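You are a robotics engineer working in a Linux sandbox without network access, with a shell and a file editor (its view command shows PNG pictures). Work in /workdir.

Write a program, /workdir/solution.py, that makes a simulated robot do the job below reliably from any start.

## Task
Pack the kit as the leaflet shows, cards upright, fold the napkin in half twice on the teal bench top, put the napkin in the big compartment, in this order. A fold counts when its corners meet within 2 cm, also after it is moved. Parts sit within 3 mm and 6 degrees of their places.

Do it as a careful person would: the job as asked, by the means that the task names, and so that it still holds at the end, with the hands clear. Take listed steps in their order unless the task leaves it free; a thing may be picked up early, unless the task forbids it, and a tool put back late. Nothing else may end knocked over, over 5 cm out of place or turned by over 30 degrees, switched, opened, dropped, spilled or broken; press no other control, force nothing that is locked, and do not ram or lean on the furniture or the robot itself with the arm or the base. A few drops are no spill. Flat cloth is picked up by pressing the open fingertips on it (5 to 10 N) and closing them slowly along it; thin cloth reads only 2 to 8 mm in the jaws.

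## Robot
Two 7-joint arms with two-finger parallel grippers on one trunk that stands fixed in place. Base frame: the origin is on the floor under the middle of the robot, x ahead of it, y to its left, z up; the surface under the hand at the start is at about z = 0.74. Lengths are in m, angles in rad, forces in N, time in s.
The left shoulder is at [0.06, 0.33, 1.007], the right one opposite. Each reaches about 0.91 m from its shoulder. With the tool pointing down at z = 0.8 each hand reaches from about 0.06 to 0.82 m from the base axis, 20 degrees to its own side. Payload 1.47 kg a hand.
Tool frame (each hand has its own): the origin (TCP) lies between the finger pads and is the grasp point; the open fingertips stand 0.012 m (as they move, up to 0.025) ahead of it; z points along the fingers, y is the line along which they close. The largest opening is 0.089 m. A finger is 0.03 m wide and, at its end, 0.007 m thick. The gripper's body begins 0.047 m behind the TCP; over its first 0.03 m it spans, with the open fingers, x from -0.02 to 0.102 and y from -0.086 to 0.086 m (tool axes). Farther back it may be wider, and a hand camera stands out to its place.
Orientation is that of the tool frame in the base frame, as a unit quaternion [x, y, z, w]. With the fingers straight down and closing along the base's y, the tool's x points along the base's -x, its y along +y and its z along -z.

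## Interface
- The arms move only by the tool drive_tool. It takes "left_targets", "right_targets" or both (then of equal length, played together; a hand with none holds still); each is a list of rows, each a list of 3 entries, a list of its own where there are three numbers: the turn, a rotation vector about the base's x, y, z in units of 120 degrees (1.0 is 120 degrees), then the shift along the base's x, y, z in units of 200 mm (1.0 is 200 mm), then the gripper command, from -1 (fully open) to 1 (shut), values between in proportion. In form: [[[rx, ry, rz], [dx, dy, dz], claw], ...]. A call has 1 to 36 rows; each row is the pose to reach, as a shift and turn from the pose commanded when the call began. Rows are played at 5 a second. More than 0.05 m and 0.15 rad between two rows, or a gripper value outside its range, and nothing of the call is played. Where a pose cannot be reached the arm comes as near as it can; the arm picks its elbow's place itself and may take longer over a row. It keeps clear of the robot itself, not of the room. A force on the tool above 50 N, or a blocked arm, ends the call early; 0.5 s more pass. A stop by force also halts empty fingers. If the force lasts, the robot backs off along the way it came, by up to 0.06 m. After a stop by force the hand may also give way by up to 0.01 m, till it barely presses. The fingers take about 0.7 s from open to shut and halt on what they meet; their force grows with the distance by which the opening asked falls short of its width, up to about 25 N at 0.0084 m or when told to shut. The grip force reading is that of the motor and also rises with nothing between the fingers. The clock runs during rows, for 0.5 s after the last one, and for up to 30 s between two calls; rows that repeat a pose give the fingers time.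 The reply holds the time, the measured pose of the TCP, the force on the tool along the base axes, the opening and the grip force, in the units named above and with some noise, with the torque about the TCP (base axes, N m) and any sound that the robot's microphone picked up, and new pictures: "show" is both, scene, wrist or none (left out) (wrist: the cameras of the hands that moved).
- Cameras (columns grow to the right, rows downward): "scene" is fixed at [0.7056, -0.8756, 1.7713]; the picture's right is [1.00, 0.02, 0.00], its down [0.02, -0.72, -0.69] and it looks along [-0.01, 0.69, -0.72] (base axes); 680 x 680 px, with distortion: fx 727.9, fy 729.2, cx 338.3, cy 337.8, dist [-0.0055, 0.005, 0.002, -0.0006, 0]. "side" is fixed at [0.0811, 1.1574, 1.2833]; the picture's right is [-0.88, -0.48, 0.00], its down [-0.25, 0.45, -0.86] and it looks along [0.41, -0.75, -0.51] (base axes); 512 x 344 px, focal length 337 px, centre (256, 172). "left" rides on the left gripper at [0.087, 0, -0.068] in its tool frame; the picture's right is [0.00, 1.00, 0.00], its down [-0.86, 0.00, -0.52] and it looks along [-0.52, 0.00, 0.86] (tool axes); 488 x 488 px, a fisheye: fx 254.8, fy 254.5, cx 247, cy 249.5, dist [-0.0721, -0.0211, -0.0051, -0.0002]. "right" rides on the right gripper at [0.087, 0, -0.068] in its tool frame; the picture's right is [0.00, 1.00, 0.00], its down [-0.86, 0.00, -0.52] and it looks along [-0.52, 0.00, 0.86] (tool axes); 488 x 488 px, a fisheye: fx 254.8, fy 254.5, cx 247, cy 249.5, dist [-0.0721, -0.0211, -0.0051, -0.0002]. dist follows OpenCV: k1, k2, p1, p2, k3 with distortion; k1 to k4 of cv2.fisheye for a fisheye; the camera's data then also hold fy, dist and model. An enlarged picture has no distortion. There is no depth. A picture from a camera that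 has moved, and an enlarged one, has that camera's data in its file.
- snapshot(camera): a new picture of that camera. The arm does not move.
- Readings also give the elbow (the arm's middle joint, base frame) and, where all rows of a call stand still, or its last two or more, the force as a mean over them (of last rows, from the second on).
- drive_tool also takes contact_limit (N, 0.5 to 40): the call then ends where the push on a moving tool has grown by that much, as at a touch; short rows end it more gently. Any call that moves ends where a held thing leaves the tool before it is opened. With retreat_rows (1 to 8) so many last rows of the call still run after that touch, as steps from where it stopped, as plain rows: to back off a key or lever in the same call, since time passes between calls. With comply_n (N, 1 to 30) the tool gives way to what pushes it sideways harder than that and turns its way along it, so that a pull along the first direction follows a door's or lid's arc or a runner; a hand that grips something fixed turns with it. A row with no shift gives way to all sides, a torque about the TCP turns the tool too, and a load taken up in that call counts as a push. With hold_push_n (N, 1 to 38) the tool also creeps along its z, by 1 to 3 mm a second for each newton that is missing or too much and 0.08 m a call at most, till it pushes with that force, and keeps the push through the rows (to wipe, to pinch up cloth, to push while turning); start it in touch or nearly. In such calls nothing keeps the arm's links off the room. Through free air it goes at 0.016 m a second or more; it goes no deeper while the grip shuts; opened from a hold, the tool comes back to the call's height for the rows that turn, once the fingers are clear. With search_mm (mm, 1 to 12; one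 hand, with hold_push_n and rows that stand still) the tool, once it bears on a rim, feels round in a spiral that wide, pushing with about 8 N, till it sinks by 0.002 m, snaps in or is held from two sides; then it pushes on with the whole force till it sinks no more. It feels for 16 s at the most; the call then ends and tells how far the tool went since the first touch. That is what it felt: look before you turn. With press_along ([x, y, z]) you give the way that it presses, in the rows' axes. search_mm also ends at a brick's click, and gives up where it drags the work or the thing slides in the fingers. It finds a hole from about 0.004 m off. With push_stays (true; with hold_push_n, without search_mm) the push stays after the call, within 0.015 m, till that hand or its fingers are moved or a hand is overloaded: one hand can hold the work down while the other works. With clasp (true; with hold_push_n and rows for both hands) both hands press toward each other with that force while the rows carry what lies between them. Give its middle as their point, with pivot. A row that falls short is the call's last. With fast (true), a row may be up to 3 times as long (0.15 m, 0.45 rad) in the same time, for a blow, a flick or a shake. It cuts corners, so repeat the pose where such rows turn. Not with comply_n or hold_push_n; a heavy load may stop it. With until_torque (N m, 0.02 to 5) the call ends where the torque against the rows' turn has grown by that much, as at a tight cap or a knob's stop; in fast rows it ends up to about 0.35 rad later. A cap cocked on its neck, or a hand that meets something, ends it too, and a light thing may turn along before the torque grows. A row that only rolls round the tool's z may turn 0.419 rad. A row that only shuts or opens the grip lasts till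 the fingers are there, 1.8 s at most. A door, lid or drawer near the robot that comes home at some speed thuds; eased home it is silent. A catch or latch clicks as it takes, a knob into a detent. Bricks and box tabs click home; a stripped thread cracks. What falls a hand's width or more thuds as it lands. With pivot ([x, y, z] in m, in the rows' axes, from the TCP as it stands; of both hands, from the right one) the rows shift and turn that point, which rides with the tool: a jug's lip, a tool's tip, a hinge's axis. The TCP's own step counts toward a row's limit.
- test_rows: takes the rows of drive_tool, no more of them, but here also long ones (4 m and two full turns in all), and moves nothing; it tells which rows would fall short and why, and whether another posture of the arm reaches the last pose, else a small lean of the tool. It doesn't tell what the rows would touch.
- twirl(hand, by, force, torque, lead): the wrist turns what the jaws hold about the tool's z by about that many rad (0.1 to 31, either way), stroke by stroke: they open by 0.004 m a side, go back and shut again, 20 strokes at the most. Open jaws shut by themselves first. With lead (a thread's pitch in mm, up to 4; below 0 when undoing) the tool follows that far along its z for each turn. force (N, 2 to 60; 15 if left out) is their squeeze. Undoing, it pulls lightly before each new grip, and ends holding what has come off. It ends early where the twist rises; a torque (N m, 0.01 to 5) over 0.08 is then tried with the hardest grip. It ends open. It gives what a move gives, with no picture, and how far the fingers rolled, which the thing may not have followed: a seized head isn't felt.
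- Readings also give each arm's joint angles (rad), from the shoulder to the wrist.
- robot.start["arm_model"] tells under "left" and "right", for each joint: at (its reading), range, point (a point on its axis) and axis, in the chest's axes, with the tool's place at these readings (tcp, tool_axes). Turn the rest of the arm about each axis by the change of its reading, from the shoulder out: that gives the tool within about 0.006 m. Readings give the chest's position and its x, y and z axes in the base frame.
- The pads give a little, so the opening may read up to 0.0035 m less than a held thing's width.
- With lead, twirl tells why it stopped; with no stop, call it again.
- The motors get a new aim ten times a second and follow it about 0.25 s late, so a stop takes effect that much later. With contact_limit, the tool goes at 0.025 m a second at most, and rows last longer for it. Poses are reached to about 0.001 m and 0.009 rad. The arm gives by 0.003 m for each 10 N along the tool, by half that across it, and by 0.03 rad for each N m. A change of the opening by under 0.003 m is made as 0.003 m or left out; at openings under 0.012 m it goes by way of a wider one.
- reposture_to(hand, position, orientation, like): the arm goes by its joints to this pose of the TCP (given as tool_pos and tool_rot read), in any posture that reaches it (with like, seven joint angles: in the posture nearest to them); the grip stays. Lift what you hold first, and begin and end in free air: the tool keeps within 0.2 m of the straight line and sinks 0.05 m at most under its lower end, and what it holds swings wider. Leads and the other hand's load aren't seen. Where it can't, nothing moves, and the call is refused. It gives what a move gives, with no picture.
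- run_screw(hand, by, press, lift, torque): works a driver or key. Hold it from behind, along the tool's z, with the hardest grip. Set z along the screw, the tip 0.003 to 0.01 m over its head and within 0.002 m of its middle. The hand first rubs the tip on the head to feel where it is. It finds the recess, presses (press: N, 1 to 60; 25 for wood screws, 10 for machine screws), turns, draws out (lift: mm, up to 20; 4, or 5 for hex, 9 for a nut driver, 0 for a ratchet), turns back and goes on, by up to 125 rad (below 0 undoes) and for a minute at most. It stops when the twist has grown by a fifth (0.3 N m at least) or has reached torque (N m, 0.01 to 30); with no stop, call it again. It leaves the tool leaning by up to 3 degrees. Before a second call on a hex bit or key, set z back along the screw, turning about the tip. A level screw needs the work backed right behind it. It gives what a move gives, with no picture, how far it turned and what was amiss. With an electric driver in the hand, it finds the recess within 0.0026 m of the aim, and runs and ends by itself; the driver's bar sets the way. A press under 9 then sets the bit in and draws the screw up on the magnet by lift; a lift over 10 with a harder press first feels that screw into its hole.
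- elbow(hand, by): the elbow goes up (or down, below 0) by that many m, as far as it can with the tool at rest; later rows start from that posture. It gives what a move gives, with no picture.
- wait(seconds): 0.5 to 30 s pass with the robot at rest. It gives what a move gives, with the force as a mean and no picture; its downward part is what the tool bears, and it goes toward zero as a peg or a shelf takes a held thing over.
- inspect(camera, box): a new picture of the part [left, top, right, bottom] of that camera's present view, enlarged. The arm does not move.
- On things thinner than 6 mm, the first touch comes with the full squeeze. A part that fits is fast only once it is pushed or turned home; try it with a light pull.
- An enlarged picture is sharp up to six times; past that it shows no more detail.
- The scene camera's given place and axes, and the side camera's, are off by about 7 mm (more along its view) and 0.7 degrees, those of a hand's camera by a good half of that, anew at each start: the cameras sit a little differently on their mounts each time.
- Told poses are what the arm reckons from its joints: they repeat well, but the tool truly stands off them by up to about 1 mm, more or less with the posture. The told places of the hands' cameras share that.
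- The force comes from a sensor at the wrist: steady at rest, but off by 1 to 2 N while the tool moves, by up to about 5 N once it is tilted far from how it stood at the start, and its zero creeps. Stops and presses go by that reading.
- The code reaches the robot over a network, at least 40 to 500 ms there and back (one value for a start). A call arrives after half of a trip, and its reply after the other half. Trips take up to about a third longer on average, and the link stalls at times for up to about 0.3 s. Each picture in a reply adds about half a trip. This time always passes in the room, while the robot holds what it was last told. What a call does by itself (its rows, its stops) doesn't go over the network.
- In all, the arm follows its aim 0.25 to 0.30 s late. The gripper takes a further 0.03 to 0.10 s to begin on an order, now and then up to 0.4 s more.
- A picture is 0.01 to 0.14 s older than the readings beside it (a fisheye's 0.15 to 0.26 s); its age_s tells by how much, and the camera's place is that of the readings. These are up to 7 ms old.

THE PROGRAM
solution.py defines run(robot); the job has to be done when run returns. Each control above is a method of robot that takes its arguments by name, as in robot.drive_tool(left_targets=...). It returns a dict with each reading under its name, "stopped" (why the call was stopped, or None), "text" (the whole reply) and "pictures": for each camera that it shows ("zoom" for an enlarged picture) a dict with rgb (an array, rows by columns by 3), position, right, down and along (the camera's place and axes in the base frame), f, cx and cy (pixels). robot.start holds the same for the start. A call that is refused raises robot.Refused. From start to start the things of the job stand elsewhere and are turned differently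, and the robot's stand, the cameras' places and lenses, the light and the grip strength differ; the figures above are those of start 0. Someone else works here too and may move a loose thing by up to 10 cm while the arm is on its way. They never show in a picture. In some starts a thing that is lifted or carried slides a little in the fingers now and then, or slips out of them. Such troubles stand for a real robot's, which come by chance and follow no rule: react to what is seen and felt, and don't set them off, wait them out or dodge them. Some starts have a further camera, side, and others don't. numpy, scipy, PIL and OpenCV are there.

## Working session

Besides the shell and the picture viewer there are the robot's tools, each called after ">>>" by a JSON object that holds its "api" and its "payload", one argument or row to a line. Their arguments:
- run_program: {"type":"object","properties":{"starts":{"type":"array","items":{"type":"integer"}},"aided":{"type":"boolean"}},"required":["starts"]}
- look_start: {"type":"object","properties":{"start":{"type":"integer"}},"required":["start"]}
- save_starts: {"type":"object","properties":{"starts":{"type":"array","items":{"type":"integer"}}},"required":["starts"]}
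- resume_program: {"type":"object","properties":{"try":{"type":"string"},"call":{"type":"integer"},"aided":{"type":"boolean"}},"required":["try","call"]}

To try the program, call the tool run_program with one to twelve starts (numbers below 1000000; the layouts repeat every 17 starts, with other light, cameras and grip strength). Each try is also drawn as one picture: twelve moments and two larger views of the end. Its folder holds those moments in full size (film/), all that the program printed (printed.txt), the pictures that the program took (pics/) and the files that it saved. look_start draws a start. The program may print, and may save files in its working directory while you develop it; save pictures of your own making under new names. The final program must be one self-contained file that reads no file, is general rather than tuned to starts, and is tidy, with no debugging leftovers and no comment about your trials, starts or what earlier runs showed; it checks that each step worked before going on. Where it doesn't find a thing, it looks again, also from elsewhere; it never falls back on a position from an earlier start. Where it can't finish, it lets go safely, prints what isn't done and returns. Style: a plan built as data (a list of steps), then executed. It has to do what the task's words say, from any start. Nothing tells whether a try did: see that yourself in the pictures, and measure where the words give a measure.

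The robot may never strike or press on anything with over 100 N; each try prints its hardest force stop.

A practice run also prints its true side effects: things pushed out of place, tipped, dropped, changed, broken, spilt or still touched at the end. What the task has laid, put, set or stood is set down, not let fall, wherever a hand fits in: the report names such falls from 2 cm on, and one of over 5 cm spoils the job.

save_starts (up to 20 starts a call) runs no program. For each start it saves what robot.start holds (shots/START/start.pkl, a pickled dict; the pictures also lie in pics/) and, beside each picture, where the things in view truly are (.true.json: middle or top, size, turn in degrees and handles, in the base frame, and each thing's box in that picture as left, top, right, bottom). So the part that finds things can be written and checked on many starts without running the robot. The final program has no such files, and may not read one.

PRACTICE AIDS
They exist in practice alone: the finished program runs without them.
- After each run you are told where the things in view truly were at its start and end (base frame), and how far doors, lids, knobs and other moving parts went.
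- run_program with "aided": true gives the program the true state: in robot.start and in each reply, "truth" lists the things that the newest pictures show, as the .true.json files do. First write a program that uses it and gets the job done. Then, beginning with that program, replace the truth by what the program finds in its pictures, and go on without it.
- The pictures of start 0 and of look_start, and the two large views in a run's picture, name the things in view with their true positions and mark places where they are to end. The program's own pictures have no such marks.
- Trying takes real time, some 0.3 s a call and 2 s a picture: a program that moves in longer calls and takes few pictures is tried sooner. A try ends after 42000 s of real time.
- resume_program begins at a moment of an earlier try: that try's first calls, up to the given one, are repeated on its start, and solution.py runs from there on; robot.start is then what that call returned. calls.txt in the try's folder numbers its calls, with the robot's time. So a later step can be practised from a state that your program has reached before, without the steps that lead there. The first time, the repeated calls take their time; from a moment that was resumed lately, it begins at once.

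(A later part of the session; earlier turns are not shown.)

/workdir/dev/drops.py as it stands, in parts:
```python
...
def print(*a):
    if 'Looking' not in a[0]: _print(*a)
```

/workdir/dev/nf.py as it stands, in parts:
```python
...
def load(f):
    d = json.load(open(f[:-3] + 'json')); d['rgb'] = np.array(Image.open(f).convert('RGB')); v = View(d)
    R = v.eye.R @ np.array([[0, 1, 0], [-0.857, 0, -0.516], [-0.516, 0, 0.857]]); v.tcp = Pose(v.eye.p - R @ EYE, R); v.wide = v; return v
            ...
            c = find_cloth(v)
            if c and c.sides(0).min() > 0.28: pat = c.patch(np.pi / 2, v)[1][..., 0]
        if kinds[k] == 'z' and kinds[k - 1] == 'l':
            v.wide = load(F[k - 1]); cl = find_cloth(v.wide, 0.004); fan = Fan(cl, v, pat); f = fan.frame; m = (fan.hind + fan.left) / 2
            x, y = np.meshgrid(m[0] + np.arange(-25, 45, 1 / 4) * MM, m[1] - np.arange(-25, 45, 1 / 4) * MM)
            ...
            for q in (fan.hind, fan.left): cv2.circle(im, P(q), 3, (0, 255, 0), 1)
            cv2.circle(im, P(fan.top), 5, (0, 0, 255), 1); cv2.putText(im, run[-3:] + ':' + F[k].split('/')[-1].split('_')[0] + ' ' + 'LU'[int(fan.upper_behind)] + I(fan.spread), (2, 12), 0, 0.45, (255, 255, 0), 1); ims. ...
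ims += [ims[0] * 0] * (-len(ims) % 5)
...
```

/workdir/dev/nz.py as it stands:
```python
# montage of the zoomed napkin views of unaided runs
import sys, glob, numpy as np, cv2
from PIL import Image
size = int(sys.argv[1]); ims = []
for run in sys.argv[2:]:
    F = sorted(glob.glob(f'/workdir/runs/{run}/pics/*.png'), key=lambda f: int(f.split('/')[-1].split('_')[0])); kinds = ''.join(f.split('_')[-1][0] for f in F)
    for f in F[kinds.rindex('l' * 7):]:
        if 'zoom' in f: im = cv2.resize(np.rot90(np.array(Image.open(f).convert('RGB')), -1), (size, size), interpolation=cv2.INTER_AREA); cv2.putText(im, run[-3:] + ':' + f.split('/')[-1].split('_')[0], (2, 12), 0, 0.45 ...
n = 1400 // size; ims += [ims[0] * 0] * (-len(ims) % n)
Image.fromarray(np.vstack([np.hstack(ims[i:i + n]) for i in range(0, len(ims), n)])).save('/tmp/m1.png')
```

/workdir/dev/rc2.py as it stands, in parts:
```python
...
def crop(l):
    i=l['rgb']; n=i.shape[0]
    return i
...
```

>>> {"api": "run_program", "payload": {
  "starts": [169,170,171,172,173,174,175,176]
}}

```text
start 169: the program ran to its end; ended at 927 s after 590 calls; force stops 0; side effects: none; picture: runs/123_start169/film.png
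truly, at the start (base frame, m): gift box middle [0.621, -0.134, 0.758], turned -94.0 degrees; dill seed jar middle [0.443, -0.386, 0.773], turned 58.0 degrees; mustard seed jar middle [0.481, -0.544, 0.773], turned 55.0 degrees; chilli flake jar middle [0.851, -0.415, 0.773], turned 173.0 degrees; peppercorn jar middle [0.49, -0.447, 0.773], turned 52.0 degrees; garlic bulb middle [0.681, -0.391, 0.766], turned 88.0 degrees; salt pot middle [0.313, -0.372, 0.769], turned 44.0 degrees; vinegar bottle middle [0.824, -0.317, 0.793], turned -100.0 degrees; wooden tamper middle [0.642, -0.473, 0.785], turned 61.0 degrees; box divider middle [0.528, -0.31, 0.767], turned 1.0 degrees; gift card middle [0.698, -0.306, 0.773], turned 1.0 degrees; kit price ticket middle [0.743, -0.4, 0.769], turned -82.0 degrees; napkin middle [0.617, 0.219, 0.742], its own corners [[0.451, 0.359, 0.741], [0.478, 0.054, 0.741], [0.784, 0.075, 0.741], [0.756, 0.389, 0.741]], 93% lying open; teal bench top top [0.613, -0.01, 0.74], turned -90.0 degrees; big compartment top [0.565, -0.13, 0.746], turned -94.0 degrees; divider rack middle [0.583, -0.309, 0.748], turned 1.0 degrees
truly, at the end (base frame, m): gift box middle [0.621, -0.134, 0.758], turned -94.0 degrees; dill seed jar middle [0.714, -0.06, 0.779], turned 84.0 degrees; mustard seed jar middle [0.711, -0.113, 0.779], turned 101.0 degrees; chilli flake jar middle [0.707, -0.165, 0.779], turned -140.0 degrees; peppercorn jar middle [0.704, -0.219, 0.779], turned 79.0 degrees; garlic bulb middle [0.769, -0.064, 0.772], turned 113.0 degrees; salt pot middle [0.766, -0.117, 0.775], turned 110.0 degrees; vinegar bottle middle [0.762, -0.17, 0.799], turned -84.0 degrees; wooden tamper middle [0.759, -0.222, 0.791], turned 97.0 degrees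; box divider middle [0.676, -0.137, 0.769], turned 86.0 degrees; gift card middle [0.45, -0.086, 0.773], turned 86.0 degrees; kit price ticket middle [0.445, -0.18, 0.769], turned -94.0 degrees; napkin middle [0.57, -0.118, 0.752], its own corners [[0.497, -0.045, 0.747], [0.495, -0.043, 0.749], [0.497, -0.045, 0.748], [0.496, -0.048, 0.747]], 23% lying open; teal bench top top [0.613, -0.01, 0.74], turned -90.0 degrees; big compartment top [0.565, -0.13, 0.746], turned -94.0 degrees; cup tread middle [0.488, -0.91, 0.746], turned -90.0 degrees
The kit is packed, and the napkin lies folded in the big compartment.

start 170: the program ran to its end; ended at 1418 s after 758 calls; force stops 0; side effects: none; picture: runs/123_start170/film.png
truly, at the start (base frame, m): gift box middle [0.646, 0.064, 0.758], turned -89.0 degrees; dill seed jar middle [0.852, -0.324, 0.773], turned 113.0 degrees; mustard seed jar middle [0.646, -0.213, 0.773], turned -30.0 degrees; chilli flake jar middle [0.744, -0.319, 0.773], turned -59.0 degrees; peppercorn jar middle [0.513, -0.295, 0.773], turned 111.0 degrees; garlic bulb middle [0.748, -0.182, 0.766], turned 120.0 degrees; salt pot middle [0.579, -0.267, 0.769], turned -10.0 degrees; vinegar bottle middle [0.74, -0.253, 0.793], turned 151.0 degrees; wooden tamper middle [0.379, -0.115, 0.785], turned -33.0 degrees; box divider middle [0.63, -0.123, 0.767], turned 0.0 degrees; gift card middle [0.8, -0.122, 0.773], turned 0.0 degrees; kit price ticket middle [0.899, -0.119, 0.769], turned -76.0 degrees; napkin middle [0.617, 0.405, 0.742], its own corners [[0.417, 0.49, 0.741], [0.532, 0.207, 0.741], [0.819, 0.317, 0.741], [0.699, 0.609, 0.741]], 93% lying open; teal bench top top [0.663, 0.19, 0.74], turned -90.0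 degrees; big compartment top [0.59, 0.063, 0.746], turned -89.0 degrees; cup tread middle [0.538, -0.71, 0.746], turned -90.0 degrees
truly, at the end (base frame, m): gift box middle [0.646, 0.064, 0.758], turned -89.0 degrees; dill seed jar middle [0.734, 0.146, 0.779], turned 124.0 degrees; mustard seed jar middle [0.734, 0.092, 0.779], turned -49.0 degrees; chilli flake jar middle [0.735, 0.04, 0.779], turned -27.0 degrees; peppercorn jar middle [0.735, -0.014, 0.779], turned 109.0 degrees; garlic bulb middle [0.789, 0.146, 0.772], turned 147.0 degrees; salt pot middle [0.79, 0.092, 0.775], turned -9.0 degrees; vinegar bottle middle [0.79, 0.041, 0.799], turned 152.0 degrees; wooden tamper middle [0.792, -0.013, 0.791], turned -161.0 degrees; box divider middle [0.701, 0.065, 0.769], turned 91.0 degrees; gift card middle [0.473, 0.097, 0.773], turned 91.0 degrees; kit price ticket middle [0.474, 0.004, 0.769], turned -89.0 degrees; napkin middle [0.582, 0.066, 0.75], its own corners [[0.521, 0.151, 0.747], [0.512, 0.141, 0.749], [0.515, 0.143, 0.749], [0.518, 0.147, 0.747]], 24% lying open; teal bench top top [0.663, 0.19, 0.74], turned -90.0 degrees; big compartment top [0.59, 0.063, 0.746], turned -89.0 degrees; cup tread middle [0.538, -0.71, 0.746], turned -90.0 degrees
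Looking again: the tamper slipped out of the fingers.
Looking again: the price ticket slipped out of the fingers.
The kit is packed, and the napkin lies folded in the big compartment.

start 171: the program ran to its end; ended at 1044 s after 630 calls; force stops 0; side effects: none; picture: runs/123_start171/film.png
truly, at the start (base frame, m): gift box middle [0.61, -0.001, 0.758], turned -91.0 degrees; dill seed jar middle [0.829, -0.345, 0.773], turned 126.0 degrees; mustard seed jar middle [0.332, -0.166, 0.773], turned 85.0 degrees; chilli flake jar middle [0.607, -0.228, 0.773], turned -103.0 degrees; peppercorn jar middle [0.504, -0.236, 0.773], turned 97.0 degrees; garlic bulb middle [0.424, -0.363, 0.766], turned -34.0 degrees; salt pot middle [0.545, -0.326, 0.769], turned -143.0 degrees; vinegar bottle middle [0.655, -0.311, 0.793], turned 87.0 degrees; wooden tamper middle [0.759, -0.345, 0.785], turned -44.0 degrees; box divider middle [0.639, -0.154, 0.767], turned 0.0 degrees; gift card middle [0.809, -0.154, 0.773], turned 0.0 degrees; kit price ticket middle [0.71, -0.23, 0.769], turned -117.0 degrees; napkin middle [0.607, 0.375, 0.742], its own corners [[0.411, 0.469, 0.741], [0.513, 0.18, 0.741], [0.805, 0.278, 0.741], [0.699, 0.574, 0.741]], 92% lying open; teal bench top top [0.613, 0.14, 0.74], turned -90.0 degrees; big compartment top [0.554, -0.001, 0.746], turned -91.0 degrees; divider rack middle [0.694, -0.154, 0.748], turned 0.0 degrees
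truly, at the end (base frame, m): gift box middle [0.61, -0.001, 0.758], turned -91.0 degrees; dill seed jar middle [0.7, 0.078, 0.779], turned 156.0 degrees; mustard seed jar middle [0.7, 0.024, 0.779], turned 145.0 degrees; chilli flake jar middle [0.698, -0.028, 0.779], turned -87.0 degrees; peppercorn jar middle [0.698, -0.083, 0.779], turned 97.0 degrees; garlic bulb middle [0.755, 0.077, 0.772], turned 30.0 degrees; salt pot middle [0.755, 0.024, 0.775], turned -113.0 degrees; vinegar bottle middle [0.753, -0.029, 0.799], turned 106.0 degrees; wooden tamper middle [0.753, -0.083, 0.791], turned -15.0 degrees; box divider middle [0.666, -0.002, 0.769], turned 89.0 degrees; gift card middle [0.439, 0.036, 0.773], turned 89.0 degrees; kit price ticket middle [0.438, -0.056, 0.769], turned -91.0 degrees; napkin middle [0.548, 0.002, 0.751], its own corners [[0.468, 0.071, 0.747], [0.474, 0.074, 0.749], [0.476, 0.075, 0.748], [0.467, 0.067, 0.747]], 24% lying open; teal bench top top [0.613, 0.14, 0.74], turned -90.0 degrees; big compartment top [0.554, -0.001, 0.746], turned -91.0 degrees; cup tread middle [0.488, -0.76, 0.746], turned -90.0 degrees
The kit is packed, and the napkin lies folded in the big compartment.

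start 172: the program ran to its end; ended at 1251 s after 824 calls; force stops 0; side effects: none; picture: runs/123_start172/film.png
truly, at the start (base frame, m): gift box middle [0.568, 0.052, 0.758], turned -92.0 degrees; dill seed jar middle [0.302, -0.126, 0.773], turned 165.0 degrees; mustard seed jar middle [0.623, -0.242, 0.773], turned 55.0 degrees; chilli flake jar middle [0.612, -0.331, 0.773], turned 174.0 degrees; peppercorn jar middle [0.555, -0.254, 0.773], turned 91.0 degrees; garlic bulb middle [0.38, -0.127, 0.766], turned 72.0 degrees; salt pot middle [0.54, -0.164, 0.769], turned -179.0 degrees; vinegar bottle middle [0.884, -0.172, 0.793], turned -49.0 degrees; wooden tamper middle [0.701, -0.195, 0.785], turned 160.0 degrees; box divider middle [0.595, -0.109, 0.767], turned -1.0 degrees; gift card middle [0.765, -0.112, 0.773], turned -1.0 degrees; kit price ticket middle [0.794, -0.246, 0.769], turned -89.0 degrees; napkin middle [0.586, 0.447, 0.742], its own corners [[0.391, 0.543, 0.741], [0.49, 0.254, 0.741], [0.783, 0.348, 0.741], [0.68, 0.645, 0.741]], 93% lying open; teal bench top top [0.613, 0.19, 0.74], turned -90.0 degrees; big compartment top [0.512, 0.054, 0.746], turned -92.0 degrees; cup tread middle [0.488, -0.71, 0.746], turned -90.0 degrees
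truly, at the end (base frame, m): gift box middle [0.565, 0.052, 0.758], turned -92.0 degrees; dill seed jar middle [0.657, 0.127, 0.779], turned -138.0 degrees; mustard seed jar middle [0.654, 0.075, 0.779], turned 83.0 degrees; chilli flake jar middle [0.653, 0.023, 0.779], turned -159.0 degrees; peppercorn jar middle [0.651, -0.031, 0.779], turned 109.0 degrees; garlic bulb middle [0.712, 0.126, 0.772], turned 103.0 degrees; salt pot middle [0.711, 0.072, 0.775], turned -151.0 degrees; vinegar bottle middle [0.709, 0.021, 0.799], turned -62.0 degrees; wooden tamper middle [0.707, -0.034, 0.791], turned 178.0 degrees; box divider middle [0.62, 0.05, 0.769], turned 88.0 degrees; gift card middle [0.392, 0.094, 0.773], turned 88.0 degrees; kit price ticket middle [0.39, 0.0, 0.769], turned -92.0 degrees; napkin middle [0.486, 0.048, 0.752], its own corners [[0.417, 0.115, 0.747], [0.409, 0.086, 0.755], [0.415, 0.121, 0.748], [0.409, 0.108, 0.746]], 23% lying open; teal bench top top [0.613, 0.19, 0.74], turned -90.0 degrees; big compartment top [0.509, 0.053, 0.746], turned -92.0 degrees; cup tread middle [0.488, -0.71, 0.746], turned -90.0 degrees
Looking again: the price ticket slipped out of the fingers.
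Stopped: the corners of the napkin do not meet. Not done: see that it lies folded in the compartment.

start 173: the program ran to its end; ended at 1031 s after 599 calls; force stops 0; side effects: none; picture: runs/123_start173/film.png
truly, at the start (base frame, m): gift box middle [0.51, -0.079, 0.758], turned -89.0 degrees; dill seed jar middle [0.599, -0.325, 0.773], turned 15.0 degrees; mustard seed jar middle [0.759, -0.476, 0.773], turned -62.0 degrees; chilli flake jar middle [0.596, -0.38, 0.773], turned 160.0 degrees; peppercorn jar middle [0.459, -0.283, 0.773], turned -54.0 degrees; garlic bulb middle [0.688, -0.356, 0.766], turned -167.0 degrees; salt pot middle [0.444, -0.487, 0.769], turned 60.0 degrees; vinegar bottle middle [0.577, -0.496, 0.793], turned 111.0 degrees; wooden tamper middle [0.905, -0.324, 0.785], turned 159.0 degrees; box divider middle [0.629, -0.26, 0.767], turned 1.0 degrees; gift card middle [0.799, -0.258, 0.773], turned 1.0 degrees; kit price ticket middle [0.759, -0.338, 0.769], turned -105.0 degrees; napkin middle [0.637, 0.262, 0.742], its own corners [[0.471, 0.403, 0.741], [0.497, 0.098, 0.741], [0.803, 0.117, 0.741], [0.777, 0.431, 0.741]], 93% lying open; teal bench top top [0.613, 0.04, 0.74], turned -90.0 degrees; big compartment top [0.454, -0.081, 0.746], turned -89.0 degrees; divider rack middle [0.684, -0.26, 0.748], turned 1.0 degrees
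truly, at the end (base frame, m): gift box middle [0.512, -0.079, 0.758], turned -89.0 degrees; dill seed jar middle [0.599, 0.003, 0.779], turned 86.0 degrees; mustard seed jar middle [0.599, -0.049, 0.779], turned -10.0 degrees; chilli flake jar middle [0.6, -0.103, 0.779], turned -169.0 degrees; peppercorn jar middle [0.6, -0.157, 0.779], turned -43.0 degrees; garlic bulb middle [0.652, 0.004, 0.772], turned -167.0 degrees; salt pot middle [0.655, -0.049, 0.775], turned 102.0 degrees; vinegar bottle middle [0.655, -0.102, 0.799], turned 152.0 degrees; wooden tamper middle [0.657, -0.156, 0.791], turned -140.0 degrees; box divider middle [0.566, -0.077, 0.769], turned 91.0 degrees; gift card middle [0.34, -0.045, 0.773], turned 91.0 degrees; kit price ticket middle [0.338, -0.139, 0.769], turned -89.0 degrees; napkin middle [0.44, -0.078, 0.751], its own corners [[0.369, -0.005, 0.747], [0.375, 0.003, 0.749], [0.37, 0.004, 0.748], [0.368, -0.009, 0.747]], 24% lying open; teal bench top top [0.613, 0.04, 0.74], turned -90.0 degrees; big compartment top [0.456, -0.08, 0.746], turned -89.0 degrees; cup tread middle [0.488, -0.86, 0.746], turned -90.0 degrees
The kit is packed, and the napkin lies folded in the big compartment.

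start 174: the program ran to its end; ended at 887 s after 570 calls; force stops 0; side effects: none; picture: runs/123_start174/film.png
truly, at the start (base frame, m): gift box middle [0.631, -0.161, 0.758], turned -90.0 degrees; dill seed jar middle [0.597, -0.43, 0.773], turned 55.0 degrees; mustard seed jar middle [0.303, -0.295, 0.773], turned -2.0 degrees; chilli flake jar middle [0.916, -0.206, 0.773], turned -141.0 degrees; peppercorn jar middle [0.402, -0.322, 0.773], turned 72.0 degrees; garlic bulb middle [0.419, -0.427, 0.766], turned -168.0 degrees; salt pot middle [0.703, -0.442, 0.769], turned 52.0 degrees; vinegar bottle middle [0.656, -0.549, 0.793], turned -92.0 degrees; wooden tamper middle [0.495, -0.56, 0.785], turned 176.0 degrees; box divider middle [0.576, -0.321, 0.767], turned 1.0 degrees; gift card middle [0.746, -0.319, 0.773], turned 1.0 degrees; kit price ticket middle [0.822, -0.39, 0.769], turned -72.0 degrees; napkin middle [0.563, 0.199, 0.742], its own corners [[0.405, 0.349, 0.741], [0.414, 0.043, 0.741], [0.721, 0.045, 0.741], [0.712, 0.36, 0.741]], 92% lying open; teal bench top top [0.613, -0.01, 0.74], turned -90.0 degrees; big compartment top [0.575, -0.161, 0.746], turned -90.0 degrees; cup tread middle [0.488, -0.91, 0.746], turned -90.0 degrees
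truly, at the end (base frame, m): gift box middle [0.631, -0.161, 0.758], turned -90.0 degrees; dill seed jar middle [0.718, -0.08, 0.779], turned 86.0 degrees; mustard seed jar middle [0.719, -0.135, 0.779], turned 38.0 degrees; chilli flake jar middle [0.72, -0.186, 0.779], turned -101.0 degrees; peppercorn jar middle [0.719, -0.24, 0.779], turned 82.0 degrees; garlic bulb middle [0.776, -0.08, 0.772], turned -126.0 degrees; salt pot middle [0.775, -0.134, 0.775], turned 82.0 degrees; vinegar bottle middle [0.774, -0.187, 0.799], turned -62.0 degrees; wooden tamper middle [0.776, -0.239, 0.791], turned -113.0 degrees; box divider middle [0.686, -0.16, 0.769], turned 90.0 degrees; gift card middle [0.457, -0.125, 0.773], turned 90.0 degrees; kit price ticket middle [0.457, -0.219, 0.769], turned -90.0 degrees; napkin middle [0.563, -0.155, 0.751], its own corners [[0.493, -0.073, 0.747], [0.496, -0.082, 0.749], [0.489, -0.086, 0.749], [0.49, -0.077, 0.747]], 24% lying open; teal bench top top [0.613, -0.01, 0.74], turned -90.0 degrees; big compartment top [0.575, -0.161, 0.746], turned -90.0 degrees; cup tread middle [0.488, -0.91, 0.746], turned -90.0 degrees
The kit is packed, and the napkin lies folded in the big compartment.

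start 175: the program ran to its end; ended at 1109 s after 611 calls; force stops 1, the hardest at 72 N; side effects: none; picture: runs/123_start175/film.png
truly, at the start (base frame, m): gift box middle [0.574, -0.039, 0.758], turned -84.0 degrees; dill seed jar middle [0.405, -0.261, 0.773], turned 38.0 degrees; mustard seed jar middle [0.468, -0.295, 0.773], turned 16.0 degrees; chilli flake jar middle [0.883, -0.318, 0.773], turned -31.0 degrees; peppercorn jar middle [0.678, -0.428, 0.773], turned 133.0 degrees; garlic bulb middle [0.609, -0.289, 0.766], turned -140.0 degrees; salt pot middle [0.714, -0.364, 0.769], turned -67.0 degrees; vinegar bottle middle [0.514, -0.371, 0.793], turned 132.0 degrees; wooden tamper middle [0.534, -0.297, 0.785], turned -97.0 degrees; box divider middle [0.569, -0.213, 0.767], turned 2.0 degrees; gift card middle [0.739, -0.208, 0.773], turned 2.0 degrees; kit price ticket middle [0.818, -0.291, 0.769], turned -69.0 degrees; napkin middle [0.607, 0.343, 0.742], its own corners [[0.428, 0.467, 0.741], [0.483, 0.167, 0.741], [0.787, 0.216, 0.741], [0.729, 0.525, 0.741]], 92% lying open; teal bench top top [0.613, 0.09, 0.74], turned -90.0 degrees; big compartment top [0.518, -0.044, 0.746], turned -84.0 degrees; divider rack middle [0.624, -0.212, 0.748], turned 2.0 degrees
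truly, at the end (base frame, m): gift box middle [0.575, -0.035, 0.758], turned -85.0 degrees; dill seed jar middle [0.657, 0.052, 0.779], turned 71.0 degrees; mustard seed jar middle [0.66, -0.001, 0.779], turned 31.0 degrees; chilli flake jar middle [0.665, -0.054, 0.779], turned 34.0 degrees; peppercorn jar middle [0.67, -0.107, 0.779], turned 158.0 degrees; garlic bulb middle [0.714, 0.057, 0.772], turned -158.0 degrees; salt pot middle [0.717, 0.003, 0.775], turned -56.0 degrees; vinegar bottle middle [0.72, -0.049, 0.799], turned 167.0 degrees; wooden tamper middle [0.725, -0.101, 0.791], turned -52.0 degrees; box divider middle [0.63, -0.03, 0.769], turned 95.0 degrees; gift card middle [0.401, -0.013, 0.773], turned 95.0 degrees; kit price ticket middle [0.407, -0.107, 0.769], turned -85.0 degrees; napkin middle [0.506, -0.036, 0.75], its own corners [[0.423, 0.036, 0.747], [0.433, 0.03, 0.749], [0.434, 0.032, 0.749], [0.423, 0.033, 0.748]], 25% lying open; teal bench top top [0.613, 0.09, 0.74], turned -90.0 degrees; big compartment top [0.519, -0.04, 0.746], turned -85.0 degrees; cup tread middle [0.488, -0.81, 0.746], turned -90.0 degrees
The kit is packed, and the napkin lies folded in the big compartment.

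start 176: the program ran to its end; ended at 964 s after 628 calls; force stops 0; side effects: none; picture: runs/123_start176/film.png
truly, at the start (base frame, m): gift box middle [0.583, -0.058, 0.758], turned -88.0 degrees; dill seed jar middle [0.415, -0.346, 0.773], turned 85.0 degrees; mustard seed jar middle [0.558, -0.281, 0.773], turned 135.0 degrees; chilli flake jar middle [0.852, -0.201, 0.773], turned -104.0 degrees; peppercorn jar middle [0.643, -0.349, 0.773], turned 100.0 degrees; garlic bulb middle [0.716, -0.377, 0.766], turned 59.0 degrees; salt pot middle [0.292, -0.299, 0.769], turned -120.0 degrees; vinegar bottle middle [0.54, -0.346, 0.793], turned -172.0 degrees; wooden tamper middle [0.341, -0.135, 0.785], turned 136.0 degrees; box divider middle [0.584, -0.217, 0.767], turned 0.0 degrees; gift card middle [0.754, -0.216, 0.773], turned 0.0 degrees; kit price ticket middle [0.841, -0.297, 0.769], turned -97.0 degrees; napkin middle [0.631, 0.345, 0.742], its own corners [[0.456, 0.475, 0.741], [0.501, 0.172, 0.741], [0.806, 0.211, 0.741], [0.759, 0.523, 0.741]], 92% lying open; teal bench top top [0.613, 0.09, 0.74], turned -90.0 degrees; big compartment top [0.527, -0.06, 0.746], turned -88.0 degrees; divider rack middle [0.639, -0.217, 0.748], turned 0.0 degrees
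truly, at the end (base frame, m): gift box middle [0.583, -0.058, 0.758], turned -88.0 degrees; dill seed jar middle [0.669, 0.025, 0.779], turned 122.0 degrees; mustard seed jar middle [0.671, -0.027, 0.779], turned 147.0 degrees; chilli flake jar middle [0.673, -0.081, 0.779], turned -73.0 degrees; peppercorn jar middle [0.674, -0.133, 0.779], turned 122.0 degrees; garlic bulb middle [0.724, 0.027, 0.772], turned 63.0 degrees; salt pot middle [0.726, -0.027, 0.775], turned -78.0 degrees; vinegar bottle middle [0.729, -0.08, 0.799], turned -150.0 degrees; wooden tamper middle [0.73, -0.133, 0.791], turned 99.0 degrees; box divider middle [0.638, -0.056, 0.769], turned 92.0 degrees; gift card middle [0.41, -0.028, 0.773], turned 92.0 degrees; kit price ticket middle [0.412, -0.122, 0.769], turned -88.0 degrees; napkin middle [0.518, -0.058, 0.75], its own corners [[0.446, 0.019, 0.747], [0.446, 0.01, 0.749], [0.437, 0.008, 0.749], [0.445, 0.016, 0.747]], 24% lying open; teal bench top top [0.613, 0.09, 0.74], turned -90.0 degrees; big compartment top [0.527, -0.06, 0.746], turned -88.0 degrees; cup tread middle [0.488, -0.81, 0.746], turned -90.0 degrees
The kit is packed, and the napkin lies folded in the big compartment.
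```

```bash
cd /workdir; grep -n -i -v "drive_tool$\|inspect$\|snapshot$" runs/123_start175/calls.txt | cut -c1-170 | head -50; python3 dev/nz.py 200 123_start172
```

```text
1:1 4.0 s reposture_to
2:2 7.9 s reposture_to
305:305 543.7 s reposture_to
377:377 669.7 s reposture_to
509:509 907.9 s reposture_to
```

View /tmp/m1.png

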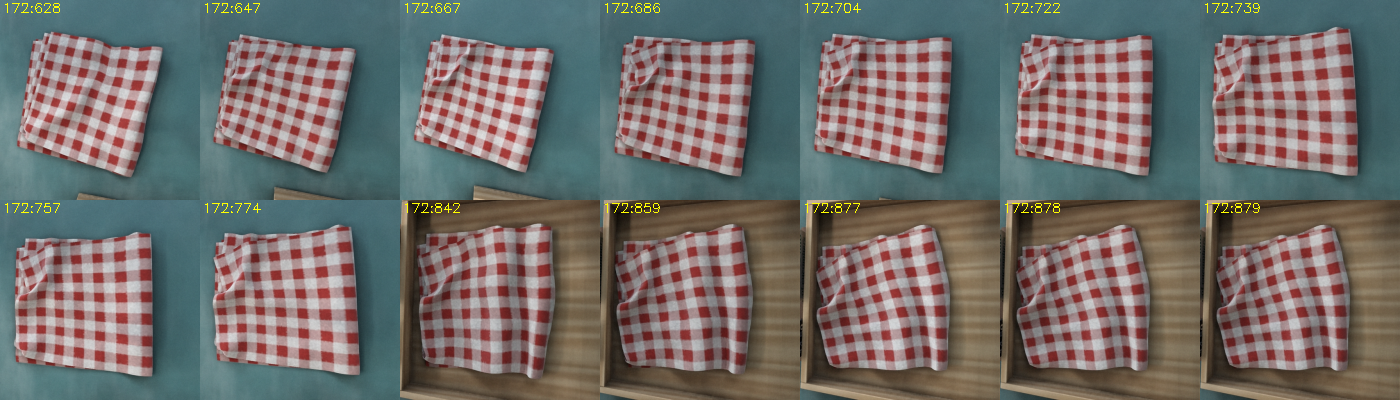

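```bash
cd /workdir; sed -i 's/if c and c.sides(0).min() > 0.28: pat = c.patch(np.pi \/ 2, v)\[1\]\[..., 0\]/if c and c.sides(0).min() > 0.28: pat = c.patch(np.pi \/ 2, v)[1][..., 0]; wd = c.sides(0).mean() * 1.03 * 0.485/; s/Fan(cl, v, pat)/Fan(cl, v, pat, wd)/' dev/nf.py; sed -i "s/+ I(fan.spread), (2, 12)/+ I(fan.spread) + I((np.array([fan.hind, fan.left]) - fan.top)[:, :2]), (2, 12)/" dev/nf.py; python3 dev/nf.py 123_start172; python3 -c "
from PIL import Image
im=Image.open('/tmp/m1.png'); im.crop((0,0,1400,560)).save('/tmp/m1.png')"; ls runs/123_start175; head -3 runs/123_start175/calls.txt; ls runs/123_start175/pics | wc -l; cat runs/123_start175/pics/020_*.json | cut -c1-400 | tr -d ' \n'
```

```text
calls.txt
film
film.png
pics
printed.txt
solution.py
1 4.0 s reposture_to
2 7.9 s reposture_to
3 9.0 s drive_tool
200cat: 'runs/123_start175/pics/020_*.json': No such file or directory
```

View /tmp/m1.png

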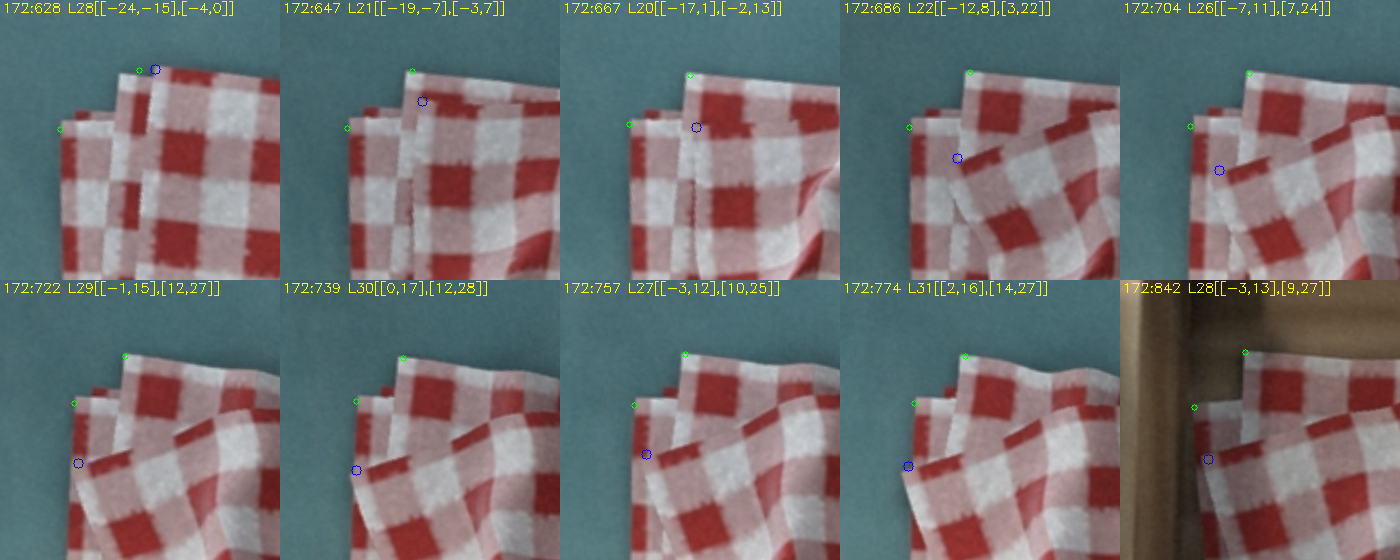

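View /workdir/runs/123_start175/film.png

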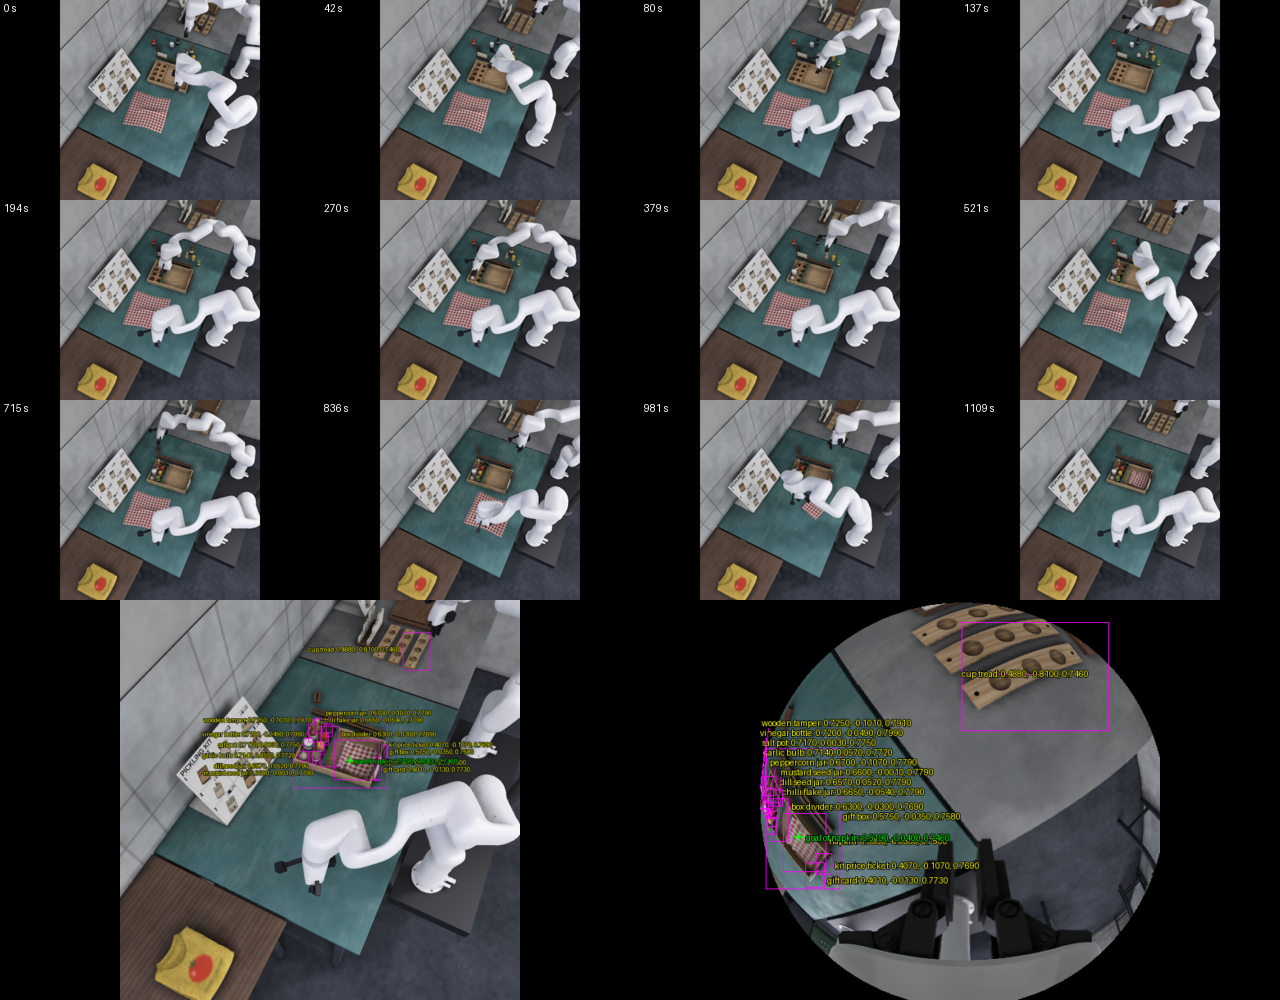

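```bash
cd /workdir; python3 - <<'E'
import glob,json
F=sorted(glob.glob('runs/123_start175/pics/*.json'),key=lambda f:int(f.split('/')[-1].split('_')[0])); last=None; o=[]
for f in F:
    d=json.load(open(f)); p=[round(x*100) for x in d['position']]
    if p!=last: o.append(f.split('/')[-1][:5].replace('_','')+':%d,%d,%d'%tuple(p))
    last=p
print(' '.join(o)); print(d.keys())
E
ls runs/123_start175/film; sed -n 1,56p dev/p1_hand.py
```

```text
000l:34,17,107 000s:21,92,216 000s:39,118,137 000r:48,-33,108 011l:66,8,118 014z:54,-3,112 016z:54,-12,105 019z:61,-2,105 021z:60,2,105 024z:59,-6,98 044r:65,-1,118 047z:53,-5,112 049z:60,-7,105 052z:54,3,105 054z:59,-7,105 057z:59,-2,98 068r:36,-31,107 075r:52,-40,107 082r:64,-24,107 089r:79,-34,107 097z:65,-33,102 102z:64,-21,93 113z:62,4,98 138z:67,-27,93 142z:67,-27,86 149z:78,6,95 156z:78,6,94 163z:77,-35,95 167z:77,-35,89 174z:77,3,97 183z:77,3,95 190z:59,-39,99 194z:59,-38,93 201z:79,-2,104 211z:79,-2,99 217z:61,-30,96 222z:61,-30,90 228z:78,-5,104 244z:61,-30,96 251z:61,-29,96 255z:61,-29,90 262z:78,-5,104 271z:78,-5,97 278z:77,-11,105 284z:75,-7,105 299z:44,-31,95 304z:43,-31,89 310z:71,3,98 320z:71,3,96 326z:49,-34,96 330z:49,-34,90 337z:69,-4,99 343z:70,-4,96 361z:92,-32,97 365z:91,-32,91 372z:68,-3,104 378z:68,-3,97 384z:73,-44,95 389z:74,-44,89 395z:73,-9,100 402z:73,-9,96 408z:80,-33,104 414z:79,-21,96 426z:39,3,101 452z:88,-26,95 456z:88,-27,89 464z:47,-10,97 474z:47,-10,89 498l:55,32,114 504l:56,34,90 513l:44,28,114 527l:43,51,91 552l:43,34,108 568l:32,52,90 575l:36,45,84 607l:46,21,102 614l:66,-6,118 627l:49,43,90 658l:52,-4,102
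dict_keys(['position', 'right', 'down', 'along', 'f', 'cx', 'cy', 'age_s'])
00_0s.png
01_42s.png
02_80s.png
03_137s.png
04_194s.png
05_270s.png
06_379s.png
07_521s.png
08_715s.png
09_836s.png
10_981s.png
11_1109s.png


def claw_for(width):
    return float(np.clip(1 - 2 * width / 0.0893, -1, 1))


def easing(count):
    shares = np.arange(1, count + 1) / count
    return shares - 0.2 * np.sin(2 * np.pi * shares) / (2 * np.pi)


def between(start, goals, pace, arm=0.2):
    """Poses from start through the goals, at most pace apart, easing in and out of each leg."""
    poses = []
    for goal in goals:
        length, angle = start.gap(goal)
        count = int(np.ceil(1.2 * max(length / pace, angle / min(0.14, pace / arm), 1e-6)))
        poses += [start.toward(goal, share) for share in easing(count)]
        start = goal
    return poses


def row(start, pose, claw):
    return [(turn_of(pose.R @ start.R.T) / rad(120)).tolist(), ((pose.p - start.p) / 0.2).tolist(), float(claw)]


class Hand:
    """One arm with its gripper and camera."""

    def __init__(self, rig, name):
        start = rig.robot.start
        self.rig, self.robot, self.name = rig, rig.robot, name
        chest = Pose(start['chest position'], np.array(start['chest axes']).T)
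        self.arm = Linkage(start['arm_model'][name], chest)
        self.side = 1 if name == 'left' else -1
        self.rest = tool([0.4, 0.6 * self.side, 1.05], 0.6 * self.side, 0.1)
        self.claw = -1.0
        self.wide = View(start['pictures'][name])
        self.mount = self.pose.inv() @ self.wide.told
        self.fix = np.zeros(6)

    def read(self, what):
        return np.array(self.rig.reading[f'{self.name}_{what}'])

    @property
    def pose(self):
        return Pose(self.read('tool_pos'), Rotation.from_quat(self.read('tool_rot')).as_matrix())

    @property
    def width(self):
        return float(self.read('gripper_width'))

    def play(self, poses, claws=None, **options):
        return self.rig.play({self: poses}, {self: claws} if claws is not None else {}, **options)

    def move(self, *goals, pace=0.045, hold=0, **options):
```

```bash
cd /workdir; sed -n 68,176p dev/p1_hand.py; cat dev/pack_only.py
```

```text
    def travel(self, stations, pace=0.045):
        """Goes through the stations in short legs, and undoes any twist that the upper arm gathers on the way."""
        for station in stations:
            start = self.pose
            count = int(start.gap(station)[0] / 0.22) + 1
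            for k in range(count):
                pose = self.arm.eased(start.toward(station, (k + 1) / count))
                stopped = self.move(pose, pace=pace)
                if self.wound and 'left the tool' not in (stopped or ''):
                    stopped = self.unwind(pose)
                if stopped and 'out of reach' not in stopped:
                    return stopped
        return stopped

    def go(self, goal, hold=0):
        """Takes the empty hand to the goal over the tops of things."""
        self.travel(self.route(goal))
        return self.move(goal, hold=hold)

    def rise(self):
        self.move(self.arm.eased(self.pose + 0.06 * UP, 0.003), pace=0.02, hold=1)

    @property
    def wound(self):
        joints = self.read('joint angles')
        return abs(joints[2]) > (1.0 if joints[1] < 0.3 else 1.6) or abs(joints[4]) > 2.1

    def unwind(self, goal):
        """Rises, takes a plain posture well over the goal, and comes down on it."""
        high = self.arm.eased(goal.at_height(max(goal.p[2], BENCH + 0.27)))
        self.move(self.arm.eased(self.pose.at_height(high.p[2])))
        before = self.read('joint angles')  # dev
        dev_ok = self.reposture(high)
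        say(' UNWIND', self.name, dev_ok, np.degrees(before).round(), np.degrees(self.read('joint angles')).round())
        return self.move(high, goal)

    def grip(self, width):
        """Sets the opening; a width of 0 squeezes with the full force."""
        return self.rig.grip([self], width)

    def reposture(self, pose):
        joints = self.arm.posture(pose)
        if joints is None:
            return False
        try:
            self.rig.note(self.robot.reposture_to(
                hand=self.name, position=pose.p.tolist(), like=joints.tolist(),
                orientation=Rotation.from_matrix(pose.R).as_quat().tolist()))
        except self.robot.Refused:
            return False
        return True

    def park(self):
        if self.pose.gap(self.rest)[0] > 0.02:
            self.go(self.rest)

    def look(self, points=None, pad=5):
        """A new picture from this hand: the whole fisheye, or enlarged round the points."""
        if points is None:
            data = self.rig.note(self.robot.snapshot(camera=self.name))['pictures'][self.name]
        else:
            pixels = self.wide.project(points, (self.pose @ self.mount).nudged(self.fix))
            middle = np.clip((pixels.min(0) + pixels.max(0)) / 2, 60, 428)
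            half = np.clip(np.ptp(pixels, axis=0).max() / 2 + pad, 30, 150)
            box = np.clip([middle - half, middle + half], 0, 488).ravel().astype(int).tolist()
            data = self.rig.note(self.robot.inspect(camera=self.name, box=box))['pictures']['zoom']
        view = View(data, self.width)
        view.tcp = view.told @ self.mount.inv()
        view.eye = view.told.nudged(self.fix)
        self.wide = view.wide = view if points is None else self.wide
        return view


class Rig:
    """The robot with its latest readings, and the height at which its empty hands travel."""

    def __init__(self, robot):
        self.robot, self.reading, self.cruise = robot, dict(robot.start), CRUISE
        self.left, self.right = self.hands = [Hand(self, name) for name in HANDS]

    def other(self, hand):
        return self.left if hand is self.right else self.right

    def note(self, reply):
        self.reading.update(reply)
        return reply

    def play(self, paths, claws, **options):
        """Drives each hand through its poses, one a row; tells why that ended early, if it did."""
        starts = {hand: hand.pose for hand in paths}
        steps = {hand: [(starts[hand], hand.claw)] for hand in paths}
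        for k, poses in enumerate(zip(*paths.values())):
            gaps = np.array([steps[hand][-1][0].gap(pose) for hand, pose in zip(paths, poses)])
            count = int((gaps / [0.049, 0.147]).max()) + 1
            for hand, pose in zip(paths, poses):
                last, claw = steps[hand][-1][0], claws[hand][k] if hand in claws else hand.claw
                steps[hand] += [(last.toward(pose, (j + 1) / count), claw) for j in range(count)]
        for first in range(1, max(map(len, steps.values())), 36):
            rows = {}
            for hand in paths:
                part = steps[hand][first:first + 36]
                rows[hand.name + '_targets'] = [row(starts[hand], pose, claw) for pose, claw in part]
                starts[hand], hand.claw = part[-1]
            reply = self.note(self.robot.drive_tool(**rows, **options))
            short = [str(value) for key, value in reply.items() if 'out of reach' in key]
            if reply['stopped'] or short:
                return reply['stopped'] or 'out of reach: ' + short[0]
        return None

SHOTS = ()
SKIP = ("find the napkin", "fold", "tighten", "put", "find the box again", "smooth", "see that")
```

```bash
cd /workdir; cat dev/ex2.py | cut -c1-250 | head -24; python3 - <<'E'
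import glob,re
for r in ('115','116'):
  for d in sorted(glob.glob(f'runs/{r}_start*')):
    W=[l[4:].strip() for l in open(d+'/said.txt') if l[4:].strip().startswith('W')]
    for l in W[:(1 if r=='115' else 2)]: print(d[-3:], l[2:].replace('L1L2 ','').replace('moved ','m'))
E
```

```text
def worm(folder, size, case=1, overlap=0.02, back=0.04, opening=0.04, narrow=0.016, force=6, tilt=6):
    rig = folder.rig; hand = rig.left; f = folder.cloth.facing(0); t = f.inv()(C(rig)) * [1, 1, 0]; shift = f.R @ size
    if case == 1: point, yaw = f(t[1] + [back, 0.015 - overlap, 0]), f.yaw + np.pi / 2
    else: point, yaw, tilt = f(t[1] + [overlap - 0.015, -back, 0]), f.yaw, -tilt
    pose = tips_at(point + (folder.level + 0.006) * UP, yaw, rad(tilt), opening)
    hand.grip(opening); hand.go(pose + 0.06 * UP); hand.move(pose, pace=0.02)
    n = int((opening - narrow) / 0.0039); ramp = np.linspace(opening, narrow, n + 1)
    widths = [opening] * 6 + list(ramp[1:]) + [narrow] + list(ramp[-2::-1]) + [opening] * 2
    shares = [0] * 6 + list(np.arange(1, n + 1) / n / 2) + [0.5] + list(0.5 + np.arange(1, n + 1) / n / 2) + [1, 1]
    hand.play([Pose(pose.p + s * shift + 0.6 * (fingertip(w) - fingertip(opening)) * UP, turn([0, 0, 0.003 * (-1) ** k * (k > 4)]) @ pose.R) for k, (w, s) in enumerate(zip(widths, shares))], [claw_for(w) for w in widths], hold_push_n=force, press_alo
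    hand.move(hand.pose + 0.04 * UP)
    folder.see(folder.cloth.frame.p, 0.28)
    u = f.inv()(C(rig)); I = lambda v: str((np.array(v) * 1000).round().astype(int).tolist()).replace(' ', '')
    say('W', case, f'o{overlap * 1000:.0f} f{force} t{abs(tilt)} w{opening * 1000:.0f}', 'from', I((t - t[1])[[2, 3, 0], :2].T), 'by', I(size[:2]), 'moved', I((u - t)[[1, 2, 3, 0], :2].T), 'MAX', I(norm(u - u[:, None], axis=-1).max()))
    TAG[0] = 'z'; hand.look(folder.cloth.outline, pad=12); TAG[0] = ''
def tighten(self, allowed):
    rng = self.rng; TAG[0] = 'z'; self.hand.look(self.cloth.outline, pad=12); TAG[0] = ''
    for k in range(9 if self.level else 2):
        t = self.cloth.facing(0).inv()(C(self.rig)) * [1, 1, 0]; need = (t[0] + t[3]) / 2 - (2 * t[1] + t[2]) / 3
        size = (1.6 * need).clip(-0.012, 0.012)
        if norm(t - t[:, None], axis=-1).max() < 0.008: size = np.array([0.012, 0.012, 0]) * rng.choice([-1, 1])
        kind = [dict(), dict(), dict(tilt=0, overlap=0.03, force=6), dict(force=9), dict(force=4), dict(opening=0.052, back=0.046)][rng.integers(6)]
        if abs(need[1]) > 0.008 and rng.random() < 0.4 and (not self.level or self.packer.box.inv()(C(self.rig))[1, 0] > -0.143): kind['case'] = 2
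137 2 o30 f6 t0 w40 from [[-13,-25,-23],[-10,-22,-18]] by [-12,-12] m[[-11,-8,-7,-6],[-12,-6,-6,-6]] MAX 26
138 1 o20 f6 t6 w40 from [[-7,0,1],[-5,1,4]] by [5,7] m[[7,3,2,2],[7,4,3,3]] MAX 14
139 1 o30 f6 t0 w40 from [[-14,-12,-9],[-2,-5,0]] by [-10,-3] m[[-9,-8,-1,-1],[-5,-4,-2,-2]] MAX 13
140 1 o20 f6 t6 w52 from [[-14,-2,0],[-6,0,4]] by [6,6] m[[7,16,2,1],[5,7,0,0]] MAX 9
141 1 o30 f6 t0 w40 from [[-13,-6,-3],[-9,0,5]] by [0,9] m[[0,1,0,0],[8,10,4,4]] MAX 13
142 1 o20 f4 t6 w40 from [[-12,-14,-11],[-5,-14,-10]] by [-12,-12] m[[-12,-4,-2,-3],[-12,-7,-6,-7]] MAX 10
143 1 o30 f6 t0 w40 from [[-10,-10,-4],[-6,-10,-5]] by [-6,-9] m[[-4,1,1,1],[-8,-3,-3,-3]] MAX 7
144 1 o20 f6 t6 w40 from [[-16,-21,-18],[-11,-13,-8]] by [-12,-11] m[[-11,-7,-3,-3],[-10,-8,-7,-6]] MAX 16
137 w56 8 [[22,19],[6,8]] by [-6,-8] m[[-5,1],[0,2]] all [-1,-10] MAX 29
137 w26 2 [[18,20],[7,10]] by [-7,-10] m[[-8,-7],[2,2]] all [2,1] MAX 20
138 nip 0 [[-2,8],[-15,1]] by [14,-1] m[[-1,4],[3,4]] all [-2,0] MAX 16
138 w40 3 [[-3,12],[-12,5]] by [12,-5] m[[12,4],[25,3]] all [2,2] MAX 20
139 w40 2 [[-2,-1],[-15,-6]] by [14,6] m[[13,7],[1,0]] all [2,0] MAX 28
139 w56 11 [[11,6],[-15,-7]] by [14,7] m[[-6,0],[-2,2]] all [15,9] MAX 24
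140 y30 2 [[-3,-6],[-16,-11]] by [14,11] m[[14,10],[2,1]] all [0,-4] MAX 28
140 nip 0 [[10,5],[-14,-10]] by [14,10] m[[-4,2],[3,2]] all [-2,3] MAX 23
141 w56 10 [[-4,-11],[-16,-18]] by [14,14] m[[-3,2],[0,4]] all [19,17] MAX 21
141 w26 1 [[-7,-10],[-13,-16]] by [13,14] m[[11,16],[-1,2]] all [0,1] MAX 27
142 w26 1 [[29,16],[13,12]] by [-13,-12] m[[-17,-9],[-1,1]] all [0,1] MAX 20
142 y30 2 [[11,8],[13,13]] by [-13,-13] m[[-10,-6],[-1,0]] all [-7,-3] MAX 18
143 w40 2 [[28,19],[12,12]] by [-12,-12] m[[-12,-5],[5,4]] all [-1,-2] MAX 26
143 w56 3 [[16,14],[18,16]] by [-14,-14] m[[-5,7],[-8,4]] all [-13,-23] MAX 24
144 w40 2 [[20,14],[4,7]] by [-4,-7] m[[-3,-2],[13,8]] all [0,0] MAX 23
144 w56 2 [[17,13],[16,15]] by [-14,-14] m[[-4,5],[-4,3]] all [-15,-16] MAX 25
```

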